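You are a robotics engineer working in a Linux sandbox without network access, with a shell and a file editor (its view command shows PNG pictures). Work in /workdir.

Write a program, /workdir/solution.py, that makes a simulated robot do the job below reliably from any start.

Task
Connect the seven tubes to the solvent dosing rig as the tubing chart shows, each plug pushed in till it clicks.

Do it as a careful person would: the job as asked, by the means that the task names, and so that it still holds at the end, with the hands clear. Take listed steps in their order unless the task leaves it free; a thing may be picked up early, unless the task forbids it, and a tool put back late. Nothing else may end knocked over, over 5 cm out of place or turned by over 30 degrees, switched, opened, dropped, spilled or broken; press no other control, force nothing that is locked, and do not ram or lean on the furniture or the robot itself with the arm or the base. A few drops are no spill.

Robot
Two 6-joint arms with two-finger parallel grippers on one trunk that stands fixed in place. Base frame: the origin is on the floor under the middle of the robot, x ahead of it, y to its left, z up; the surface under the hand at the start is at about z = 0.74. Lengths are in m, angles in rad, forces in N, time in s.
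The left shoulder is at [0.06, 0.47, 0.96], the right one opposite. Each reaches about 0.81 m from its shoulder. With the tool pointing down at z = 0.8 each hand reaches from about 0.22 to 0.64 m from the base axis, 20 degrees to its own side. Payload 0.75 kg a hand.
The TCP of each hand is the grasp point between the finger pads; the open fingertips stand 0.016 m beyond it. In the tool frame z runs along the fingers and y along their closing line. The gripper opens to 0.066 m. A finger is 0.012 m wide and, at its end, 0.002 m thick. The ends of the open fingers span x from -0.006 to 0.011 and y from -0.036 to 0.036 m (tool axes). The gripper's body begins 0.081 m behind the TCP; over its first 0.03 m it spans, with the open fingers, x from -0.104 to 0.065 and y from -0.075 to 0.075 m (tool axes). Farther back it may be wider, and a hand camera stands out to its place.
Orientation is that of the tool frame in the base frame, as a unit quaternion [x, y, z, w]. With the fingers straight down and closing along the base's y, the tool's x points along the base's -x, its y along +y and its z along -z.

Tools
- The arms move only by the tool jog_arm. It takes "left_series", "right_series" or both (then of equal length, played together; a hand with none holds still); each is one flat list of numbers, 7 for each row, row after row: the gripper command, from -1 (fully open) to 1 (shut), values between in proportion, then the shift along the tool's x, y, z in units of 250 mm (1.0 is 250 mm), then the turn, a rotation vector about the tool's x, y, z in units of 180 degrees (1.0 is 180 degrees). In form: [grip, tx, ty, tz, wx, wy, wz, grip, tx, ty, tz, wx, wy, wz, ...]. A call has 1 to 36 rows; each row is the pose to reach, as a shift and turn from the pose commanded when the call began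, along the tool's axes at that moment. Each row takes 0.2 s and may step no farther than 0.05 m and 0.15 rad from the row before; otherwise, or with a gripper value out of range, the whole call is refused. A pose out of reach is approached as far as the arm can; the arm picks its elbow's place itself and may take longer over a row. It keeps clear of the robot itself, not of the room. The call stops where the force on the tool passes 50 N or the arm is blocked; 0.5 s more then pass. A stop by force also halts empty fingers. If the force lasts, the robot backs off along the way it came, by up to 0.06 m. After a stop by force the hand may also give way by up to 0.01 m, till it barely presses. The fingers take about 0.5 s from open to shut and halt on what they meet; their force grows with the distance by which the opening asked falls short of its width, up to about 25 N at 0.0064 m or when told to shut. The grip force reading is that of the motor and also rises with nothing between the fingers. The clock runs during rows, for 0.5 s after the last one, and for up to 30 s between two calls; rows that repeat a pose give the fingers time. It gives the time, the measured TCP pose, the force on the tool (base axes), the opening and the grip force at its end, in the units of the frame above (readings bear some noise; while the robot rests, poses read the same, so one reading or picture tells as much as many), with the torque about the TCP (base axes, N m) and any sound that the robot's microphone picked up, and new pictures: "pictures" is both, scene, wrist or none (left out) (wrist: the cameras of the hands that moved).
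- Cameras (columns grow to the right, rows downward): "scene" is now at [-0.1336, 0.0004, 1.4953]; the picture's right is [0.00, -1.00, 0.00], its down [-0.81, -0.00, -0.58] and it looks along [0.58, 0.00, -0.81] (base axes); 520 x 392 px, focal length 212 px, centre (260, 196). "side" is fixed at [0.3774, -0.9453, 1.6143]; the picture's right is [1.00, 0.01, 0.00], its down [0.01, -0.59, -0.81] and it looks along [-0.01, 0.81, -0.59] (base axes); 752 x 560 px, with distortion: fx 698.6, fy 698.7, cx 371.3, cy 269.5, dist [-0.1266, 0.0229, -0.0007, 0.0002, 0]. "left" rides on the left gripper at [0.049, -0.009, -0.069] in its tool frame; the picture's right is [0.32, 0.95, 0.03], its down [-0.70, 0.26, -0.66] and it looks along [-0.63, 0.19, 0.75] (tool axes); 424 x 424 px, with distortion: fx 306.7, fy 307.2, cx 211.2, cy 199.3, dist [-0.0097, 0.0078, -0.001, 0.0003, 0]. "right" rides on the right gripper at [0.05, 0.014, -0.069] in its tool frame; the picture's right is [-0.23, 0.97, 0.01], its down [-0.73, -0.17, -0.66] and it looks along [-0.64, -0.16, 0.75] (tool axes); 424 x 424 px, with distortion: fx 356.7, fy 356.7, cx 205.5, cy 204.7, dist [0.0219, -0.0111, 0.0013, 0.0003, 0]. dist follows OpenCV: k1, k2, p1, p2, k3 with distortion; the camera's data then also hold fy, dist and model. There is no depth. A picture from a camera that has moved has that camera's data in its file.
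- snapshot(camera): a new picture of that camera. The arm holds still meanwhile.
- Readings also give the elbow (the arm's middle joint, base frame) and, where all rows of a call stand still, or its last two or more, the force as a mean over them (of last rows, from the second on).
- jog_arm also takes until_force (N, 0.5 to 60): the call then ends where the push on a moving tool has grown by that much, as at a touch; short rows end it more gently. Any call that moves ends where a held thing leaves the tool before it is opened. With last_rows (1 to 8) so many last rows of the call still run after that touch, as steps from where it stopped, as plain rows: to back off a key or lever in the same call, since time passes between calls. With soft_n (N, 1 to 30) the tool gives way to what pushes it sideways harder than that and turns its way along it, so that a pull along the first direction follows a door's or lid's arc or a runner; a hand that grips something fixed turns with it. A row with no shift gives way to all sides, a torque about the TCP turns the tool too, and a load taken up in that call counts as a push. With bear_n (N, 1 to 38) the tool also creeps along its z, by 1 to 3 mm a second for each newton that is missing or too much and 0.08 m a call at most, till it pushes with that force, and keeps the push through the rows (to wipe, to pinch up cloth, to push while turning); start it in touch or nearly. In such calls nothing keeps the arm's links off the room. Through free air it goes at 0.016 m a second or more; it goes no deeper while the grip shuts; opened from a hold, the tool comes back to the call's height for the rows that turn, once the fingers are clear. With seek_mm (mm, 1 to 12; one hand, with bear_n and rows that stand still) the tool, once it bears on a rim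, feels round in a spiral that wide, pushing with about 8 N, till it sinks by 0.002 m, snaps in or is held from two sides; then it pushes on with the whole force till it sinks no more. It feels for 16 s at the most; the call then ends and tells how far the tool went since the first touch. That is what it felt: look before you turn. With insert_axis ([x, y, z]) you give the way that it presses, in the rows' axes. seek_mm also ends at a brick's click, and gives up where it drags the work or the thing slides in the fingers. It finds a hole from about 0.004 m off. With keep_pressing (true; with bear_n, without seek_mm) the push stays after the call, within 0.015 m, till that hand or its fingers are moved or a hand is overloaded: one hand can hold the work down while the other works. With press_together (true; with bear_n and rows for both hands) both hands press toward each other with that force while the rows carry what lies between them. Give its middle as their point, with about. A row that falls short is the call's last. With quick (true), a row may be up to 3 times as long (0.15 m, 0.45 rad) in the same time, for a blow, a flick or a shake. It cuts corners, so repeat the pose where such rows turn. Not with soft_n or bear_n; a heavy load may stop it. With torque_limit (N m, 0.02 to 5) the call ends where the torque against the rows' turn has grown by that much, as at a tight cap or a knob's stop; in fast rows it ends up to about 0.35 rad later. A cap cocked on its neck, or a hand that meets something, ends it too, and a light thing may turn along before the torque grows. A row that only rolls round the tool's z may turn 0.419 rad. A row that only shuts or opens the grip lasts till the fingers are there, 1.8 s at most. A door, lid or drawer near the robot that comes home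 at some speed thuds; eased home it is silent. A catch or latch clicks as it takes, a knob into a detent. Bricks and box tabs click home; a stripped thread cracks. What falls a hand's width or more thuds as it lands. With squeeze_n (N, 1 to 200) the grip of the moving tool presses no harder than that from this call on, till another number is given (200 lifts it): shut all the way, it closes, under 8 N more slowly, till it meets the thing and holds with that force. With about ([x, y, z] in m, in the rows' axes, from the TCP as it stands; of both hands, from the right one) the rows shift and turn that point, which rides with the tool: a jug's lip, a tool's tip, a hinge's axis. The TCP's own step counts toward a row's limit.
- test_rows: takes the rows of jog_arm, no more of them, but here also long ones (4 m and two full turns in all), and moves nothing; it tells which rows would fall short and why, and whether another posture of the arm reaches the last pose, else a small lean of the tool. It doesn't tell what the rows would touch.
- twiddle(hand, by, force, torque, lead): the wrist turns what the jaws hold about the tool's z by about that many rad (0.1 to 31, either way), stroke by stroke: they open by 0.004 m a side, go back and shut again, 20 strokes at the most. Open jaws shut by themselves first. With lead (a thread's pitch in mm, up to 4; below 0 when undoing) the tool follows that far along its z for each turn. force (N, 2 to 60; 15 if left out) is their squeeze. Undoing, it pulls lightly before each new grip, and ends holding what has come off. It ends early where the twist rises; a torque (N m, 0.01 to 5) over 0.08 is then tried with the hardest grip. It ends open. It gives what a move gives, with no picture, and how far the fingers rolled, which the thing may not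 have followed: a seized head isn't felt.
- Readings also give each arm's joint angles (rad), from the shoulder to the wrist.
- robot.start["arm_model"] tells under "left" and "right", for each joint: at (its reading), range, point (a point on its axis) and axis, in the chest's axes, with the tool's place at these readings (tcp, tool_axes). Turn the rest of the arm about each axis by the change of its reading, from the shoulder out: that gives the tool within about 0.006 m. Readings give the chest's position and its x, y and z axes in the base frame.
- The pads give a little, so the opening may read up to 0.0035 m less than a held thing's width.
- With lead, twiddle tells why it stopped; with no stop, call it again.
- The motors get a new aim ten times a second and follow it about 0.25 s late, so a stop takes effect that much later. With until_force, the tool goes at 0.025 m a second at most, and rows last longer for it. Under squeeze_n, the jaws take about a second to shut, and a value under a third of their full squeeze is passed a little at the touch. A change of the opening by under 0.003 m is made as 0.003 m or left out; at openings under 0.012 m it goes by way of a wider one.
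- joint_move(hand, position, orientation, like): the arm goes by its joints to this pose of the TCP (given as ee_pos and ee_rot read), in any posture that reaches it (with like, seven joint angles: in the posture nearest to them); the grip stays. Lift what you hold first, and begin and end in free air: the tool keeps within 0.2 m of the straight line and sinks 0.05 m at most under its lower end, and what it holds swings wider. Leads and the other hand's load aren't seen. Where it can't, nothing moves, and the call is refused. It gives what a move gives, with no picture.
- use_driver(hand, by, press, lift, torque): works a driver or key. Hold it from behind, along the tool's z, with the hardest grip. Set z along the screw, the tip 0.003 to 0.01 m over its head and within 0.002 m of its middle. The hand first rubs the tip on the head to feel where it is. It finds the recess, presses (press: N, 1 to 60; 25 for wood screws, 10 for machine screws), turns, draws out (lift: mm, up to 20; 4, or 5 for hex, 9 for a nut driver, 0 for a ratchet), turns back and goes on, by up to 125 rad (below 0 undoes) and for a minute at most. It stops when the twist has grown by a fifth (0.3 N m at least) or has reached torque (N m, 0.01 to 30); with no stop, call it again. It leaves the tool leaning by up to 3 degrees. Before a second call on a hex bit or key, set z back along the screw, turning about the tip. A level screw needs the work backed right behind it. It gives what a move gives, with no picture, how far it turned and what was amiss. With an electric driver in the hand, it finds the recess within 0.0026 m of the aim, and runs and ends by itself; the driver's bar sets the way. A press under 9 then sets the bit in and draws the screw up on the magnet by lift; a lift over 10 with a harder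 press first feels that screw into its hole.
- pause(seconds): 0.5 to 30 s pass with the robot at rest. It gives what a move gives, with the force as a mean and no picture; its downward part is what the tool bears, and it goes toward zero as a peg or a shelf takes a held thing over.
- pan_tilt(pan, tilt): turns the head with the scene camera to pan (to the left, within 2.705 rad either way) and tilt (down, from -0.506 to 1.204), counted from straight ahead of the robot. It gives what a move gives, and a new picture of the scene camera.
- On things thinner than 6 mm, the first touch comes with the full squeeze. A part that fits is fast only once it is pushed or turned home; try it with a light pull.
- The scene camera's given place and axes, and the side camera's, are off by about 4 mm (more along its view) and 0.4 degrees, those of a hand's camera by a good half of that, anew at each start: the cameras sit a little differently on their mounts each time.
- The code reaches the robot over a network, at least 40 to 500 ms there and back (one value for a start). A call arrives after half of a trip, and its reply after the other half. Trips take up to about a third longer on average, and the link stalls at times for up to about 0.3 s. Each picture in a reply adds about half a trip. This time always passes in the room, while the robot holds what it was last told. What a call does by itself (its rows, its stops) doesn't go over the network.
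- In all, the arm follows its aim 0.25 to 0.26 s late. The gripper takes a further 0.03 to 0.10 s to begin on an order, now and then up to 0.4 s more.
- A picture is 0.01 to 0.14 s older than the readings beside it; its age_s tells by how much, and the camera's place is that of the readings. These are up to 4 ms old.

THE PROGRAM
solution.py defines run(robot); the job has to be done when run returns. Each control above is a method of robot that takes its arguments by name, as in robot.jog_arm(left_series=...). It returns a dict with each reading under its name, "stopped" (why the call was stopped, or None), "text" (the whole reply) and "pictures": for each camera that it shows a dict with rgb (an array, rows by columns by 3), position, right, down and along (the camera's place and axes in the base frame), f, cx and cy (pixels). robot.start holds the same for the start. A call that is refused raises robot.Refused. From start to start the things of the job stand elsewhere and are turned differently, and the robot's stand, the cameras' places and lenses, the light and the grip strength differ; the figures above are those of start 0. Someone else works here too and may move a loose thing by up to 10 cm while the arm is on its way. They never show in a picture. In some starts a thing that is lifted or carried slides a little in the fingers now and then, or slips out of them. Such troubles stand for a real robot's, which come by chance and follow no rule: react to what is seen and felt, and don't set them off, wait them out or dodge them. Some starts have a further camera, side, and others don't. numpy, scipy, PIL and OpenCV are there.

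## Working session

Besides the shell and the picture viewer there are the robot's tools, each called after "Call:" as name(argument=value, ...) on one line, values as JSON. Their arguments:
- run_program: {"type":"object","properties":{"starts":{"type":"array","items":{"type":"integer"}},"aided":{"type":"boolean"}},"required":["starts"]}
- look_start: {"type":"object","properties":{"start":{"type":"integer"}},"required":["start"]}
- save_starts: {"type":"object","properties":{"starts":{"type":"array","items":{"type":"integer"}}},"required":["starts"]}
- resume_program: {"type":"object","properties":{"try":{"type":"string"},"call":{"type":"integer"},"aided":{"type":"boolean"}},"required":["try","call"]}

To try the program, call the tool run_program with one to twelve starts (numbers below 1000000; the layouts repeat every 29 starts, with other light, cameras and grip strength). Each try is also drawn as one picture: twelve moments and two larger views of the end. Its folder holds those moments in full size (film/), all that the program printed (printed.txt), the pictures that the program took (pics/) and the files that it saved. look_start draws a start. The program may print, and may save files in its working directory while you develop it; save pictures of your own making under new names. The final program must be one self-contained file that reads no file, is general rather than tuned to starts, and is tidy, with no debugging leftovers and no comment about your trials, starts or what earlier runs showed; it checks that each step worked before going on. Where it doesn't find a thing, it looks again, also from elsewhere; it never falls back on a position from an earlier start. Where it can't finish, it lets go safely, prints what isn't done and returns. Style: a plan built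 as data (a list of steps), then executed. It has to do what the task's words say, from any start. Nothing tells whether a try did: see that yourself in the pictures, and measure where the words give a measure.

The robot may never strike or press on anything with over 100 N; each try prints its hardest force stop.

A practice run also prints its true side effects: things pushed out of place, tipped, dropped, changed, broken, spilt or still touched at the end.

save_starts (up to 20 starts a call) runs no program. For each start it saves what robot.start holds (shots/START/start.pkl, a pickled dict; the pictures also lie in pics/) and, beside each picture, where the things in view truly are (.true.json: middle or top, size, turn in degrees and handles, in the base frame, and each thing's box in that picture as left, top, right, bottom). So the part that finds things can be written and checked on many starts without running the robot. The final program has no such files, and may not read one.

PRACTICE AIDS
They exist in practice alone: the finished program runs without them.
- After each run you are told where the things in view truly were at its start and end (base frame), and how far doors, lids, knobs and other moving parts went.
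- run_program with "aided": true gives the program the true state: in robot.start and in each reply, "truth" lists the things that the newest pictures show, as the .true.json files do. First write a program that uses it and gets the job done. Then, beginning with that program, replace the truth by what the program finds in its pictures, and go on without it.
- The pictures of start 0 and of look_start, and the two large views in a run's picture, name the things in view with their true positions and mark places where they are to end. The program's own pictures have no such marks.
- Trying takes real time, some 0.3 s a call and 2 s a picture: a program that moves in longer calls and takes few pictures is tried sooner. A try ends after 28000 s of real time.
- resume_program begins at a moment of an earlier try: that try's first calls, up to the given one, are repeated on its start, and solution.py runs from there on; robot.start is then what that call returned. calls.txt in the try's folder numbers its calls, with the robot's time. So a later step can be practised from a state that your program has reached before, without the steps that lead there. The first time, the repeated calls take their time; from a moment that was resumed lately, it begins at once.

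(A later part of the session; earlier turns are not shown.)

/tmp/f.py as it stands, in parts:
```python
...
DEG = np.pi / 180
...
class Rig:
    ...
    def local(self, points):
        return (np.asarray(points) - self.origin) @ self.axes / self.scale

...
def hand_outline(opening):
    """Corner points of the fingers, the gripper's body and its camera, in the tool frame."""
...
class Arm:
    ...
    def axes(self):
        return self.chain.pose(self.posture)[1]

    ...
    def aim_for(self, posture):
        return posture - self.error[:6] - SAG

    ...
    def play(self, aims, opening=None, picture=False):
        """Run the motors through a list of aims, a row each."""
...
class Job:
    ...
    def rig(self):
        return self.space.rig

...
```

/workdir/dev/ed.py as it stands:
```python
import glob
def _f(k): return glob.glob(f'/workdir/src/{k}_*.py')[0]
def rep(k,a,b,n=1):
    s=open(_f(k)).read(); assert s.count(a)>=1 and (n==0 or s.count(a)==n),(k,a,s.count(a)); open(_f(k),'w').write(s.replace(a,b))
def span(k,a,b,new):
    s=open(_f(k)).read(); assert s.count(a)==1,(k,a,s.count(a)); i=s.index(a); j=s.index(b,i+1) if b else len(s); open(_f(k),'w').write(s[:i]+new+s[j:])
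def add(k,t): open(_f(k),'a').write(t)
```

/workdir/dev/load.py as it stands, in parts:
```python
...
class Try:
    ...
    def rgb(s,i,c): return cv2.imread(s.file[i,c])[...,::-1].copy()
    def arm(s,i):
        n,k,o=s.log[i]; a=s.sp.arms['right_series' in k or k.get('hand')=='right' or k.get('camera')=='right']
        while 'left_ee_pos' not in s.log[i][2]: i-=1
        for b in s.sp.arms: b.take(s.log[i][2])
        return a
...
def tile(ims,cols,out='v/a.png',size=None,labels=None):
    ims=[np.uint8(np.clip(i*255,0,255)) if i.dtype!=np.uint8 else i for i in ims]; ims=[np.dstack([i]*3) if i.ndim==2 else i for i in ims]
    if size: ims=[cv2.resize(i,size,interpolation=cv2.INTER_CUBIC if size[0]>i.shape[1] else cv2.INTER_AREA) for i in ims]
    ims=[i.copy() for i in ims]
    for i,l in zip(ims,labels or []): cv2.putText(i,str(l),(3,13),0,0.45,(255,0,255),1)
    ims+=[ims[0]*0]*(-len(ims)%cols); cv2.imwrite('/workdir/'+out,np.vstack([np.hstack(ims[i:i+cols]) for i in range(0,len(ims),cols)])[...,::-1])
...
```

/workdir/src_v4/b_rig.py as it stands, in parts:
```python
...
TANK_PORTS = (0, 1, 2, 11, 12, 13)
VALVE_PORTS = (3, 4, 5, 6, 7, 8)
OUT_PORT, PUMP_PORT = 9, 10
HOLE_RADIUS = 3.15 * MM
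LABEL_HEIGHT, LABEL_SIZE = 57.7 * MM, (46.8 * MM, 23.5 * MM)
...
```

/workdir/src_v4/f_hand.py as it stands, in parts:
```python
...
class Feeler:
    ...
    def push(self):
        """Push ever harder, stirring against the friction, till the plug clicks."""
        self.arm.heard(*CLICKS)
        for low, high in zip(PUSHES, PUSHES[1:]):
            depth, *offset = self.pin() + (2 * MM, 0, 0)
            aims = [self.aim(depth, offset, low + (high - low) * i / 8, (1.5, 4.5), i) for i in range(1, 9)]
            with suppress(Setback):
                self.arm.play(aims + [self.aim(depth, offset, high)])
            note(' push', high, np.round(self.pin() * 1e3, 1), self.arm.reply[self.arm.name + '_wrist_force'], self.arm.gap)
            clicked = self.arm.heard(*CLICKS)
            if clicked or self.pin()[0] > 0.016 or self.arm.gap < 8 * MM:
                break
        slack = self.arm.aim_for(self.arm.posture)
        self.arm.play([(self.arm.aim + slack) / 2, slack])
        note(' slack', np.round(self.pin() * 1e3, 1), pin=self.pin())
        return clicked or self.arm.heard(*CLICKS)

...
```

```bash
cd /workdir && cat > dev/t.py <<'EOF'
exec(open('/workdir/dev/load.py').read())
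for nm,R in (('016_start469',range(151,157)),('016_start531',[159,160,164,174,176,177,178,191,194])):
    T=Try(nm)
    for i in R:
        n,k,o=T.log[i]; a=T.arm(i)
        rows=np.reshape(k.get(a.name+'_series',[]),(-1,7))
        ax=T.rig.axes.T@a.axes
        print(i,a.name,len(rows),'loc',np.round(T.rig.local(a.place)*1e3,1),'F',o[a.name+'_wrist_force'],'T',o[a.name+'_wrist_torque'],o[a.name+'_finger_gap'],'pitch %.1f yaw %.1f roll %.1f'%(np.arctan2(ax[0,2],-ax[2,2])/DEG,-ax[0,1]/DEG,ax[2,1]/DEG),'q',a.q)
        if i==155: print(rows[:,1:4]*250,rows[:,4:]*180); print(o['text'][:300])
T=Try('016_start531')
print([k for k in T.file if 140<k[0]<225])
tile([T.rgb(i,'left') for i in (146,153,167,182)]+[T.rgb(i,'left')[120:330,100:310] for i in (153,167,182)]+[T.rgb([k[0] for k in T.file if 216<k[0]<225 and k[1]=='left'][0],'left')[120:330,100:310]],4,size=(340,340))
EOF
python3 dev/t.py; sed -n '/^\[212 /,/^\[235 /p' runs/016_start531/out.txt | grep -v lined | cut -c1-140
```

```text
151 right 13 loc [ -18.6 -302.7   12.3] F [-6.4, -2.0, 1.4] T [0.07, 0.01, -0.01] 0.011 pitch 32.2 yaw 0.3 roll -0.1 q [ 0.673  0.526  1.904 -0.949  0.546  1.559]
152 right 9 loc [ -16.3 -302.2   12. ] F [-15.5, -1.4, 0.0] T [0.01, 0.23, -0.07] 0.011 pitch 32.2 yaw 0.2 roll -0.0 q [ 0.67   0.531  1.896 -0.944  0.545  1.553]
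153 right 9 loc [ -13.2 -301.8   12.1] F [-19.4, -0.8, 0.0] T [0.02, 0.16, 0.03] 0.011 pitch 32.2 yaw 0.4 roll 0.0 q [ 0.664  0.535  1.886 -0.934  0.542  1.534]
154 right 9 loc [ -11.7 -301.5   12.2] F [-26.5, -0.3, 0.7] T [0.03, 0.3, 0.02] 0.011 pitch 32.0 yaw 0.4 roll 0.1 q [ 0.661  0.538  1.879 -0.92   0.543  1.518]
155 right 2 loc [ -13.4 -303.7   13.2] F [2.7, -1.0, -2.6] T [0.01, -0.02, -0.01] 0.011 pitch 33.1 yaw 2.7 roll -0.9 q [ 0.663  0.527  1.906 -0.991  0.527  1.546]
[[  7.987   1.479 -19.585]
 [ 16.481   1.751 -38.656]] [[-0.44  -0.436 -1.172]
 [-0.902 -0.894 -2.337]]
clock: 421.4
left_ee_pos: [0.3408, 0.4947, 1.0386]
left_ee_rot: [0.449, 0.885, -0.034, 0.121]
left_wrist_force: [-0.2, 0.1, 0.1]
left_wrist_torque: [-0.01, 0.03, 0.02]
left_finger_gap: 0.0655
left_finger_force: 0.1
left_joint angles: [-0.234, -0.353, 0.0, 2.025, 0.215, 1.332, -1.211]
left_elbow: [0.
156 right 16 loc [-120.5 -294.8   50. ] F [-0.7, -2.3, -0.3] T [0.04, -0.01, 0.06] 0.011 pitch 22.5 yaw -44.0 roll 0.7 q [ 0.93   0.511  1.756 -0.578  1.213  2.204]
159 left 13 loc [-22.8  40.9  13.5] F [-7.2, 1.3, 2.4] T [0.06, 0.1, 0.01] 0.012 pitch 31.5 yaw -0.2 roll 0.2 q [-0.761  0.671  1.611  0.742  0.518 -1.325]
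160 left 9 loc [-20.6  41.2  12. ] F [-15.2, 2.8, 1.3] T [-0.05, 0.16, 0.06] 0.012 pitch 31.4 yaw 0.0 roll 0.1 q [-0.757  0.678  1.601  0.737  0.52  -1.321]
164 left 9 loc [-9.9 42.4 10.9] F [-33.7, 1.4, 3.2] T [0.21, 0.53, 0.15] 0.0118 pitch 31.8 yaw -0.1 roll 0.1 q [-0.741  0.699  1.567  0.73   0.519 -1.295]
174 left 13 loc [-13.3  41.   11.6] F [-9.0, 3.4, 3.3] T [-0.07, 0.03, 0.06] 0.0115 pitch 27.2 yaw 0.1 roll 0.1 q [-0.73   0.705  1.519  0.548  0.582 -1.121]
176 left 9 loc [-9.1 41.7 11.8] F [-23.2, 3.5, 2.4] T [-0.04, 0.34, -0.08] 0.0115 pitch 27.3 yaw 0.1 roll 0.3 q [-0.724  0.713  1.503  0.545  0.588 -1.11 ]
177 left 9 loc [-8.9 41.9 11.8] F [-32.0, 6.1, 5.7] T [0.0, 0.39, 0.04] 0.0115 pitch 27.1 yaw -0.0 roll 0.4 q [-0.723  0.714  1.499  0.538  0.593 -1.1  ]
178 left 9 loc [-8.9 42.1 11.8] F [-36.5, 8.5, 4.1] T [0.11, 0.35, 0.06] 0.0115 pitch 27.0 yaw -0.1 roll 0.4 q [-0.723  0.714  1.498  0.536  0.594 -1.096]
191 left 9 loc [-9.  41.5 11.5] F [-23.7, 4.4, 3.9] T [0.11, 0.34, 0.03] 0.0115 pitch 26.9 yaw 0.1 roll 0.5 q [-0.725  0.717  1.494  0.536  0.6   -1.1  ]
194 left 9 loc [-8.8 42.2 11.6] F [-43.5, 7.5, 4.6] T [0.11, 0.52, -0.03] 0.0115 pitch 26.7 yaw 0.1 roll 0.8 q [-0.724  0.718  1.489  0.531  0.607 -1.091]
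[(144, 'left'), (146, 'left'), (153, 'left'), (167, 'left'), (182, 'left'), (201, 'left'), (212, 'left'), (214, 'left'), (221, 'left'), (143, 'right'), (202, 'right'), (204, 'right'), (211, 'right')]
[212 515.1] survey 0 2 red44 ora44 yel44 gre43 blu44 pur44 bla44 -0.302
[212 515.1] plan blu0:0.19 yel*15:0.66 red*15:0.34 ora0:0.13 pur15:0.06
[212 515.1] MOVE insert blue tube to valve 4 left 0 (-0.135+0.065j) 0 0
[214 526.0] close blue [2.  4.5 0. ] 1 match 0.9 crowd 0.0
[218 531.6] lowered [0.4 1.4 1.1] [-0.1 -0.1  0.2] [-6.7, 4.3, 9.9]
[219 533.0] gripped blue table 1.1 mid [ 1.3 -1.  14.1] pitch 30.3 gap 0.0115 23.8
[221 538.7] held blue [ 0.6 -0.8] pitch 31.1 score 1.22 0.0115
[224 544.8]  probe [0. 9.] False [ 1.7 -1.4  7.6] [-10.0, 2.9, 1.3] 0.0115
[228 552.0]  probe [0. 0.] False [ 3.   0.2 -0.1] [-6.7, 1.2, 0.4] 0.0115
[229 554.4]  push 13 [ 5.5  0.2 -0.1] [-12.1, 0.4, 0.0] 0.0115
[230 556.8]    !! jog_arm  snap
[230 556.8]  push 19 [10.1  0.5  0.3] [-14.6, -0.6, -1.0] 0.0115
[231 557.7]  slack [10.4  0.1  0.1]
[235 565.7] survey 0 2 red44 ora45 yel44 gre42 blu42 pur44 bla44 -0.302
```

View /workdir/v/a.png

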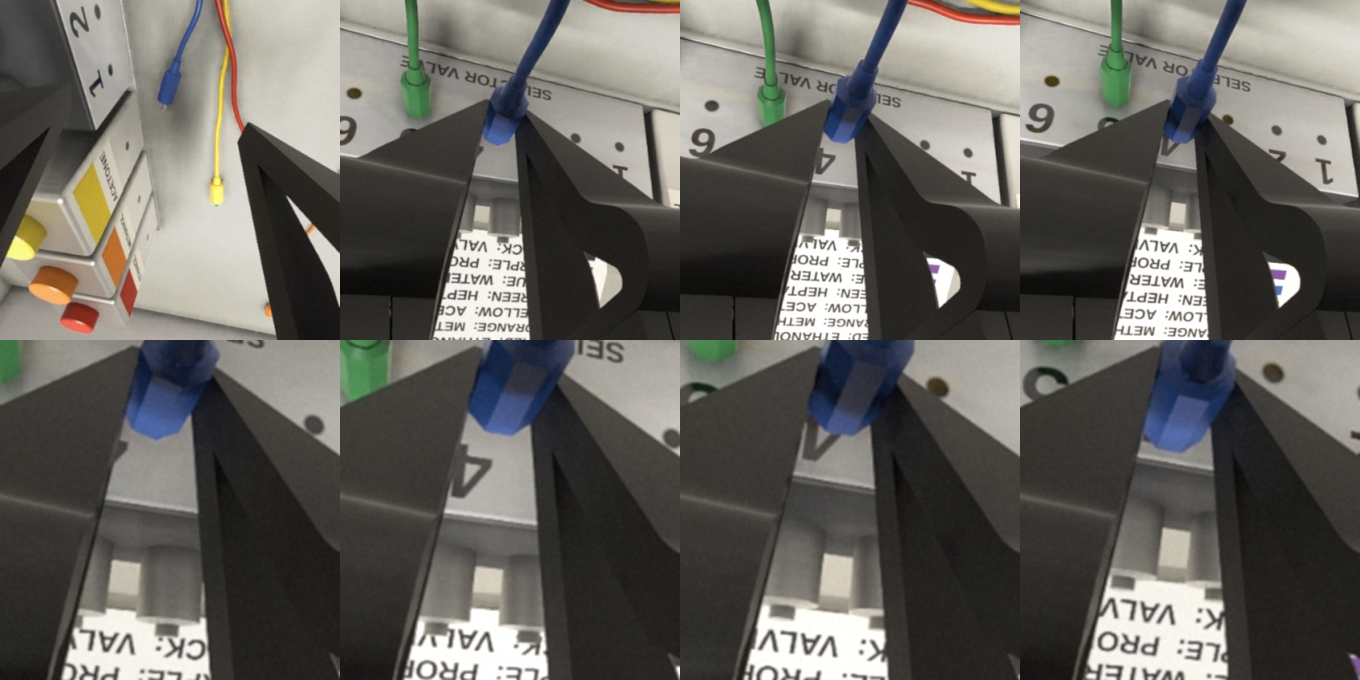

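```bash
cd /workdir && sed -n '/^\[258 /,/^\[499 /p' runs/016_start516/out.txt | grep "plan\|MOVE\|pinched\|probe\|held" | cut -c1-130; python3 dev/replan.py 3 016_start516 218 272 286 299 313 328 342 356 370 412 428 444 >/dev/null
```

```text
[258 642.9] plan gre*15:0.83 bla0:0.92 blu0:0.43 pur15:0.06
[258 642.9] MOVE drag green tube to tank 4 right 15 (-0.177-0.135j) (0.04-0.18j) 2
[265 658.7] pinched 0.012 0.0
[272 671.0] plan bla*0:0.75 pur15:0.21 gre*0:0.63 blu0:0.14
[272 671.0] MOVE drag black tube to pump IN right 15 (-0.198-0.429j) (0.1+0j) 0
[279 687.9] pinched 0.012 -0.4
[286 701.0] plan bla*0:0.87 blu0:0.15 pur15:0.18 gre*0:0.64
[286 701.0] MOVE drag black tube to pump IN right 14 (-0.127-0.426j) (-0.04+0j) -86
[292 716.3] pinched 0.0024 -0.6
[299 734.8] plan bla*0:1.02 blu0:0.14 pur15:0.14 gre*0:0.63
[299 734.8] MOVE drag black tube to pump IN right 12 (-0.233-0.419j) (0.1+0j) 0
[306 752.3] pinched 0.0024 -0.5
[313 765.6] plan bla*0:1.20 pur15:0.15 gre*0:0.63 blu0:0.13
[313 765.6] MOVE drag black tube to pump IN right 9 (-0.218-0.386j) (-0.03+0.06j) -17
[321 785.1] pinched 0.0027 -0.8
[328 800.2] plan bla*0:1.21 gre*0:0.85 blu0:0.14 pur15:0.12
[328 800.2] MOVE drag black tube to pump IN right 11 (-0.242-0.402j) 0j -42
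[335 817.5] pinched 0.0027 -0.6
[342 833.6] plan bla*0:1.38 gre*0:0.83 blu0:0.13 pur15:0.29
[342 833.6] MOVE drag black tube to valve OUT right 6 (-0.216-0.27j) 0j 46
[349 848.5] pinched 0.0024 -0.3
[356 861.9] plan bla*0:1.49 gre*0:0.85 blu0:0.13 pur15:0.35
[356 861.9] MOVE drag black tube to pump IN right 8 (-0.244-0.327j) (0.04+0.06j) 20
[363 886.2] pinched 0.003 0.0
[370 898.1] plan bla15:1.07 gre*0:0.94 blu0:0.14 pur15:0.36
[370 898.1] MOVE insert black tube to pump IN right 15 (-0.173-0.474j) 0 0
[379 922.8] held black [0.7 1.2] pitch 35.8 score 1.08 0.0114
[382 929.1]  probe [0. 9.] False [-2.5  4.6  7.6] [-10.7, -4.3, 0.8] 0.0114
[386 936.8]  probe [0. 0.] False [ 0.7  1.8 -1.9] [-10.1, -6.5, 0.7] 0.0114
[390 944.4]  probe [0. 2.] False [0.9 3.3 3. ] [-4.8, 1.1, 2.4] 0.0114
[392 947.8] held black [-0.7  0. ] pitch 36.6 score 1.11 0.0114
[395 954.2]  probe [0. 9.] False [-3.   5.8  7.3] [-6.5, -1.0, 0.8] 0.0114
[399 961.9]  probe [0. 0.] False [ 2.1  0.1 -1.6] [-12.5, -6.2, 4.2] 0.0114
[403 969.6]  probe [ 0. -2.] False [ 4.1 -0.8 -1.8] [-12.9, -7.5, 2.3] 0.0114
[412 988.3] plan bla*0:1.55 gre*0:0.96 blu*15:0.55 pur15:0.34
[412 988.3] MOVE drag black tube to valve OUT right 5 (-0.14-0.278j) (-0.04+0.12j) -24
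[419 1006.6] pinched 0.0021 -0.8
[428 1030.2] plan bla*0:2.15 gre*15:1.07 blu*0:0.53 pur15:0.10
[428 1030.2] MOVE drag black tube to valve OUT left 4 (-0.081-0.122j) (-0.09+0.12j) -27
[435 1050.0] pinched 0.0021 1.5
[444 1070.4] plan bla0:0.49 gre*0:0.68 blu0:0.17 pur15:0.11
[444 1070.4] MOVE insert black tube to valve OUT left 0 (-0.111-0.005j) 0 0
[453 1096.4] held black [0.  4.8] pitch 50.8 score 0.99 0.0114
[456 1103.2]  probe [0. 9.] False [4.4 0.8 6.5] [-7.4, 4.0, 2.2] 0.0114
[458 1107.9]  probe [0. 0.] False [ 1.1 -3.4 -2. ] [-8.3, 3.3, 1.8] 0.0114
[462 1115.5]  probe [0. 2.] False [ 1.1 -1.2  1.3] [-8.5, 3.7, 2.1] 0.0114
[464 1118.8] held black [ 0.7 -0.2] pitch 49.1 score 0.94 0.0114
[467 1125.1]  probe [0. 9.] False [5.2 2.6 7.5] [-5.6, 3.6, 0.3] 0.0114
[471 1133.0]  probe [0. 0.] False [ 0.9 -2.5 -1.3] [-12.9, 6.8, 2.9] 0.0114
[475 1140.7]  probe [ 0. -2.] False [ 0.9 -0.7 -2.2] [-12.4, 4.7, 1.9] 0.0114
[479 1148.3]  probe [2.2 0.5] False [ 0.9 -0.5  0.2] [-11.3, 4.1, 2.9] 0.0114
[483 1155.9]  probe [-2.2  0.5] False [ 0.8 -4.5 -1.6] [-8.9, 3.8, 0.5] 0.0114
[485 1159.2] held black [-1.9 -6.4] pitch 33.3 score 0.97 0.0114
[488 1166.0]  probe [0. 9.] False [ 3.4 -0.3  7.2] [-8.8, 3.6, 2.0] 0.0114
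[492 1174.4]  probe [0. 1.] True [ 2.6  0.5 -2.4] [-8.0, 3.6, -0.7] 0.0114
```

View /workdir/v/a.png

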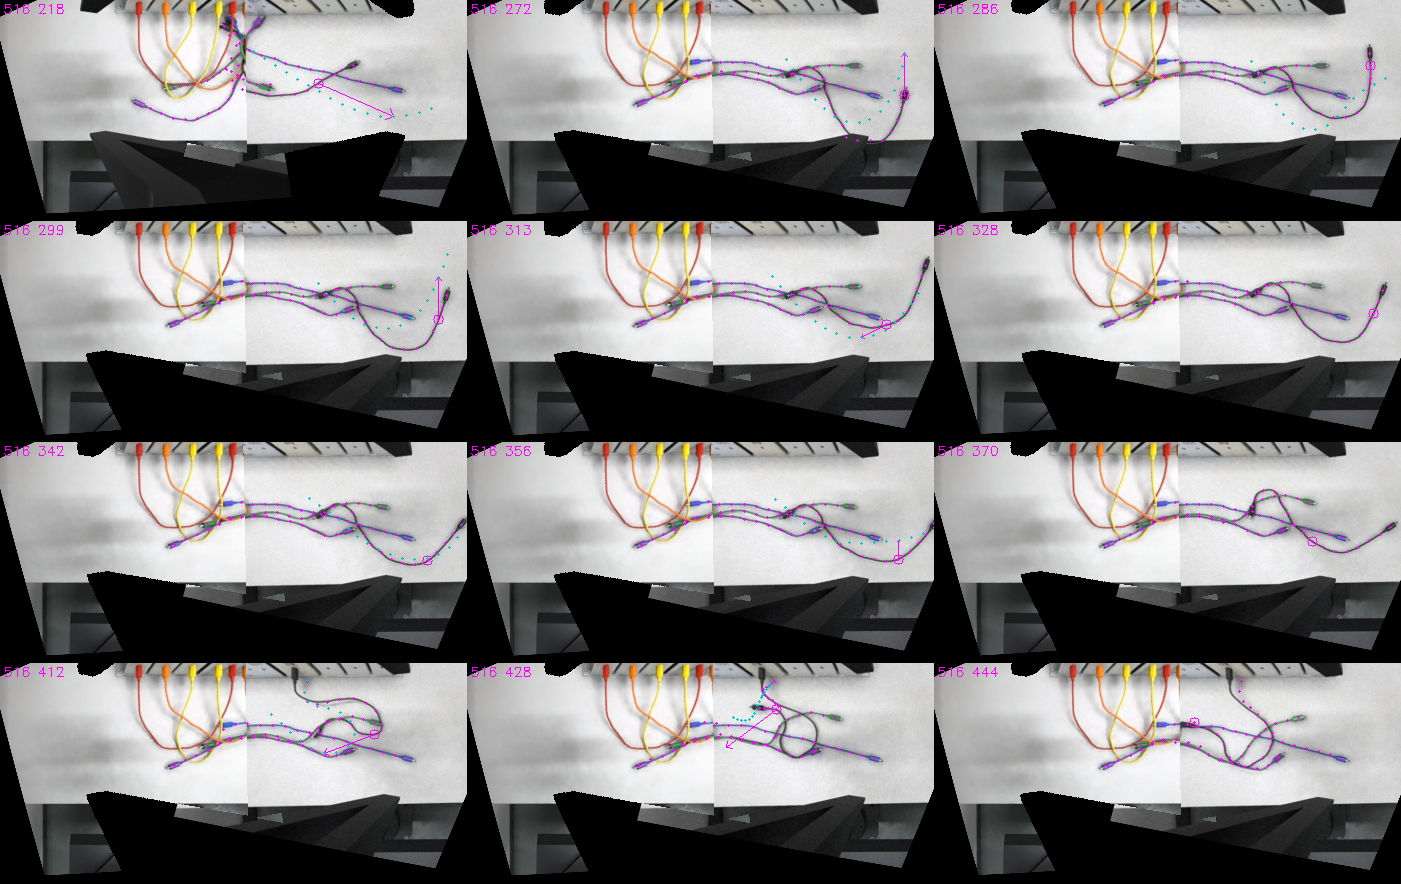

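```bash
cd /workdir && cat > dev/t.py <<'EOF'
exec(open('/workdir/dev/load.py').read())
R=[];S=[]
for d in sorted(glob.glob('runs/01[3456]*/log.pkl')):
    try: T=Try(d.split('/')[1])
    except Exception as e: continue
    for i,k,n in T.notes:
        if k==' slack':
            a=T.arm(i); front=((a.place+hand_outline(0.011)[:32]@a.axes.T-T.rig.origin)@T.rig.inward).max()
            ok=any('snap' in str(T.log[j][2].get('heard')) for j in (i-1,i))
            R.append((round((n['pin'][0]-front)*1e3,1),ok,T.name,i,round(n['pin'][0]*1e3,1)))
            S.append(np.linalg.norm(np.reshape(T.log[i][1][a.name+'_series'],(-1,7))[-1,1:4])*250)
R.sort(); print(len(R),sum(r[1] for r in R)); [print(r) for r in R[:12]]; print([r for r in R[12:] if not r[1]])
print(np.percentile([r[0] for r in R],(5,50,95)),np.percentile([r[4] for r in R if r[1]],(0,1,5,50,95,100)),np.percentile(S,(5,50,95,99,100)))
EOF
python3 dev/t.py | sed 's/np.float64//g'; awk 'length>130 && !/^ *note\(/ {print FILENAME":"FNR": "$0}' src/*.py
```

```text
576 571
((5.2), True, '016_start516', 214, (10.0))
((7.2), False, '016_start531', 180, (7.7))
((7.2), False, '016_start531', 195, (7.9))
((7.4), True, '016_start563', 297, (8.4))
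((7.7), True, '016_start428', 266, (9.7))
((8.1), True, '015_start20', 71, (10.0))
((10.4), True, '014_start13', 418, (9.6))
((11.0), True, '014_start16', 313, (9.7))
((11.1), True, '016_start296', 132, (9.8))
((11.4), True, '013_start4', 140, (10.6))
((11.5), False, '014_start16', 301, (7.2))
((11.7), True, '013_start23', 249, (9.8))
[((15.9), False, '016_start563', 287, (17.0)), ((16.0), False, '016_start531', 165, (16.7))]
[13.875 17.2   20.2  ] [ 7.   8.4  8.7  9.8 10.6 16.8] [20.855 42.993 76.649 82.172 89.837]
src/c_arm.py:25:     rail = [(x, y, z) for x, y, z in product(range(-40, 21, 10), range(-75, 76, 15), (-74, -100)) if abs(y) == 75 or x in (-40, 20)]
src/d_see.py:204:     edges += [(9 * run, side * (out * flat + step), up * flat + 0 * run) for side in (-1, 1) for out, up in ((0.414, 1), (1, 0.414))]
src/d_see.py:214:     for steps, counts in (((2 * MM, 0.6 * MM, 0, 2.5 * DEG), (4, 13, 0, 12)), ((0.7 * MM, 0.2 * MM, 0.3 * MM, 0.8 * DEG), (3, 3, 2, 3))):
src/e_tubes.py:80:     layers = {colour: core * hue_share(hue, colour) * ramp(tint, 0.03, 0.06) * ramp(tint - 0.15 * ink, 0, 0.02) for colour in HUES}
src/e_tubes.py:109:         edges.append(MAP[max(find_peaks(np.percentile(light[4:] - light[:-4], 60, axis=1), height=0.1)[0], default=0) + 2, 0].real)
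src/e_tubes.py:137:         pairs = [(index[1:], index[:-1]), (index[:, 1:], index[:, :-1]), (index[1:, 1:], index[:-1, :-1]), (index[1:, :-1], index[:-1, 1:])]
src/f_hand.py:159:         arm.play([arm.aim_for(arm.moved(posture, rise * UP)) for rise in np.linspace(height, -4 * MM, 3 + int(height / 0.025))[1:]])
src/f_hand.py:292:         self.arm.play([self.aim(depth * MM, offset, push) for depth, push in ((0, -3), (-5, -8), (-15, -10), (-30, -6), (-45, -4))])
src/g_plan.py:107:         efforts = (DRAG_COST + 0.1 * planner.drags[tube.colour] + 0.3 * abs(shifts) + 0.6 * abs(shifts.real) + 0.05 * np.minimum(inner, 5)
src/g_plan.py:146:                     cost[0] = 0.1 * cost[0] + planner.misgiving(tube, state[0, end]) + OUT_OF_REACH * (not planner.insertion(tube, end))
src/h_job.py:89:                     view = self.space.look(arm, self.rig.port(port) + 0.02 * UP, distance, self.rig.yaw + yaw + turned, pitch * DEG)
src/h_job.py:119:             views.append(self.space.look(arm, target, 0.47, rig.yaw - (1.5 - turned) * arm.side, -22 * DEG, sight=(-0.02, 0, 0.017)))
src/h_job.py:142:             plug = next(iter(find_plugs(view, rig, tube.colour, tube.ports.values(), target, heading(tube.plugs[move.node].yaw))), None)
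```

View /workdir/runs/016_start516/film.png

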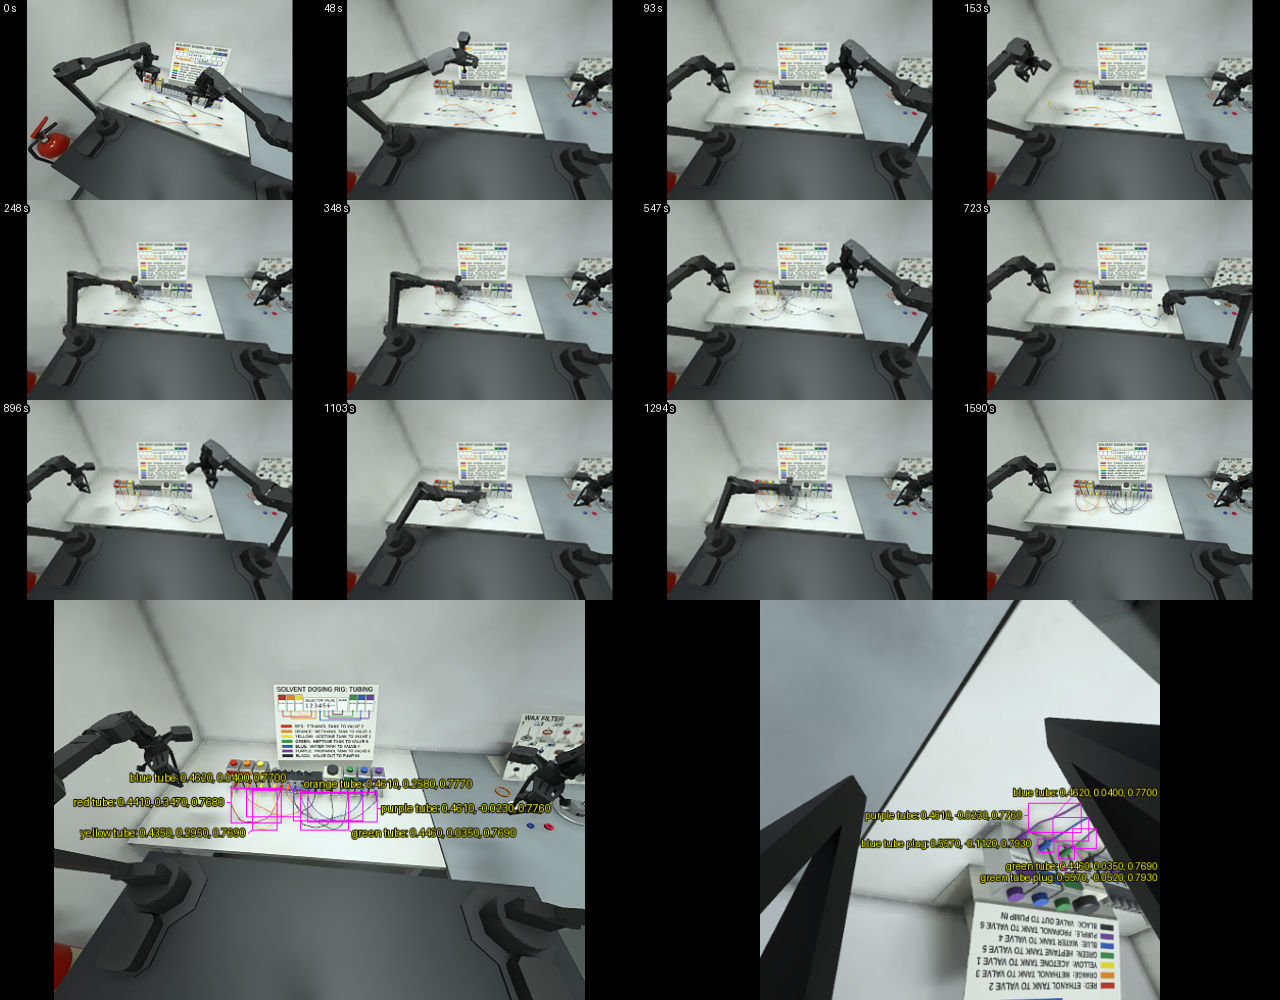

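```bash
cd /workdir && python3 - <<'EOF'
exec(open('dev/ed.py').read())
rep('f',"""        slack = self.arm.aim_for(self.arm.posture)
        self.arm.play([(self.arm.aim + slack) / 2, slack])
""","""        with suppress(Setback):
            self.arm.play(np.linspace(self.arm.aim, self.arm.aim_for(self.arm.posture), 6)[1:])
""")
rep('f','''"""Push ever harder, stirring against the friction, till the plug clicks."""''','''"""Push ever harder, stirring against the friction, then ease off; tells whether the plug clicked."""''')
rep('b',"""VALVE_PORTS = (3, 4, 5, 6, 7, 8)
OUT_PORT, PUMP_PORT = 9, 10
""","")
EOF
cp -r src src_v5; python3 -c "import black" 2>&1 | tail -1; awk 'length>120 && !/^ *note\(/ {print substr(FILENAME,5,1)":"$0}' src/*.py
```

```text
ModuleNotFoundError: No module named 'black'
a:        pixels = np.concatenate([np.float32(self.project(part)) for part in np.array_split(points, 1 + points.size // 90000)])
c:    rail = [(x, y, z) for x, y, z in product(range(-40, 21, 10), range(-75, 76, 15), (-74, -100)) if abs(y) == 75 or x in (-40, 20)]
c:            rows = [(2 * self.opening / -OPEN + 1, *((place - origin) @ frame / 0.25), *(turn_vector(frame.T @ axes) / np.pi))
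c:            widest = max(max(np.linalg.norm(b[0] - a[0]) / ROW_SHIFT, np.linalg.norm(turn_vector(a[1].T @ b[1])) / ROW_TURN)
c:        boxes = np.array([*RIG_BOXES, *(SEATED_BOX + PORT_Y[i] * np.array([0, 0, 1, 1, 0]) for i in seated or self.seated)])
c:        for (back, rise), share in product(((0.04, 0.02), (0, 0.06), (0.09, 0.04), (0.04, 0.12), (0.1, 0.2)), (0.5, 0, 1)):
c:        return arm.chain.joints(arm.chain.shoulder + (0.27, 0.03 * arm.side, 0.07), tool_axes(-arm.side * 0.9, 10 * DEG))
c:        found = {i: find_mark(view, self.space.rig, i, (9 if i < len(PORT_Y) else 14) * MM) for i in range(len(RIG_MARKS))}
c:            parts += [view.project(tip, (view.mount[0] + errors[arm][9:], turn(errors[arm][6:9]) @ view.mount[1])) - pixel
d:    ticks = [np.arange(max(0, int(m - half)), min(size, int(m + half)), stride) for m, size in zip(middle, view.grey.shape[::-1])]
d:    fits = [least_squares(misses, (0, 0, a), x_scale=(1, 1, 0.08), method="lm", max_nfev=28) for a in (yaw, yaw + np.pi)]
d:    return Plug(colour, guess + (x[0] * MM, x[1] * MM, 0), wrap(x[2]), whole * (0.8 * filled + 0.2 * tailed) - spilt, view)
d:        if widest < 15 * MM and ray[2] > 0.5 * np.linalg.norm(ray) and (near is None or np.linalg.norm(guess - near) < 0.06):
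d:    edges += [(9 * run, side * (out * flat + step), up * flat + 0 * run) for side in (-1, 1) for out, up in ((0.414, 1), (1, 0.414))]
d:    layers = np.dstack([np.log(cv2.GaussianBlur(view.rgb, (0, 0), 0.6) + 0.03), shares(view)[hold.colour]]).astype(np.float32)
d:    for steps, counts in (((2 * MM, 0.6 * MM, 0, 2.5 * DEG), (4, 13, 0, 12)), ((0.7 * MM, 0.2 * MM, 0.3 * MM, 0.8 * DEG), (3, 3, 2, 3))):
e:    layers = {colour: core * hue_share(hue, colour) * ramp(tint, 0.03, 0.06) * ramp(tint - 0.15 * ink, 0, 0.02) for colour in HUES}
e:        nearness = np.array([view.sample(np.float32(~view.fingers), points) / np.linalg.norm(points - view.place, axis=-1)
e:        edges.append(MAP[max(find_peaks(np.percentile(light[4:] - light[:-4], 60, axis=1), height=0.1)[0], default=0) + 2, 0].real)
e:        self.layers = {colour: np.max([view.sample(lines[colour], points) * part for view, lines, part in parts], axis=0)
e:        pairs = [(index[1:], index[:-1]), (index[:, 1:], index[:, :-1]), (index[1:, 1:], index[:-1, :-1]), (index[1:, :-1], index[:-1, 1:])]
e:        return [MAP.flat[np.argmax(far * (stretches == label))] for label, _ in Counter(stretches[on]).most_common(3)] or [spot]
e:        return spaced(np.r_[line, line[-1] - missing], NODES) if line[-1].real < self.edge + min(0.045, missing) else line
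e:        found = [plug for view in self.views if len(seated) < 2 for plug in find_plugs(view, self.rig, colour, ports.values())]
e:        found = [(flat(self.rig, plug.place), plug) for plug in found if flat(self.rig, plug.place).real > self.edge][:3]
e:        plugs = {end: plug for end in ENDS for spot, plug in found[::-1] if end not in seated and abs(spot - line[end]) < 0.025}
e:                                     np.tri(NODES, NODES - 1, -1) * (1j * lengths * np.exp(1j * angles))[:, None]], axis=2)
e:            lines = np.cumsum(np.c_[lines[:, 0] + change[:, 0] + 1j * change[:, 1], lengths * np.exp(1j * angles)], axis=1)
f:                    cost = abs(pitch - 30 * DEG) + abs(port_roll) + 3 * abs(roll) + stretch + 0.1 * (arm is not favourite)
f:        for roll, pitch, arm, flip in product(np.array([0, 9, -9, 18, -18, 26, -26]) * DEG, np.array([12, 0, 25, 38]) * DEG,
f:            goal = None if posture is None else self.on_table(arm, place + shift - axes @ FINGERTIPS.mean(0), axes, SHUT)
f:        arm.play([arm.aim_for(arm.moved(posture, rise * UP)) for rise in np.linspace(height, -4 * MM, 3 + int(height / 0.025))[1:]])
f:        self.space.go(self.arm, self.posture(-0.025, (0, CARRY_HEIGHT - PORT_OVER_TABLE + PLUG_HEIGHT)), picture=True, slow=True)
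f:        self.arm.play([self.aim(depth * MM, offset, push) for depth, push in ((0, -3), (-5, -8), (-15, -10), (-30, -6), (-45, -4))])
g:        efforts = (DRAG_COST + 0.1 * planner.drags[tube.colour] + 0.3 * abs(shifts) + 0.6 * abs(shifts.real) + 0.05 * np.minimum(inner, 5)
g:                    cost[0] = 0.1 * cost[0] + planner.misgiving(tube, state[0, end]) + OUT_OF_REACH * (not planner.insertion(tube, end))
g:                        costs[fast, :, column] += snagging(state, state[:, end], SEATS[tube.ports[end]] - 0.03, line, fast)
h:                    view = self.space.look(arm, self.rig.port(port) + 0.02 * UP, distance, self.rig.yaw + yaw + turned, pitch * DEG)
h:            views.append(self.space.look(arm, target, 0.47, rig.yaw - (1.5 - turned) * arm.side, -22 * DEG, sight=(-0.02, 0, 0.017)))
h:                views.append(self.space.look(arm, target, 0.3, rig.yaw - 0.5 * arm.side, -5 * DEG, sight=(0.012, 0, 0.017)))
h:            plug = next(iter(find_plugs(view, rig, tube.colour, tube.ports.values(), target, heading(tube.plugs[move.node].yaw))), None)
h:        goals, yaws = map(np.ravel, np.meshgrid(np.add.outer(np.arange(-0.24, -0.1, 0.04), 1j * np.arange(-0.42, 0.5, 0.04)),
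h:        costs = self.planner.awkwardness(tube, lines, end, tube.seated) + 6 * abs(lines[:, end] - goals) + 0.5 * abs(goals - seat)
h:        costs += sum(0.6 * ramp(distance_to(other.line, lines[:, end]), 0.04, 0.01) for other in self.planner.others(tube))
h:        costs += sum(5 * ramp(abs(goals - tube.line[node]), TUBE_LENGTH - 0.07, TUBE_LENGTH - 0.03) for node in tube.seated)
h:        for i, pitch in product(np.argsort(costs)[:80], np.clip(arm.hold.pitch, [5 * DEG, 25 * DEG], [45 * DEG, 35 * DEG])):
```

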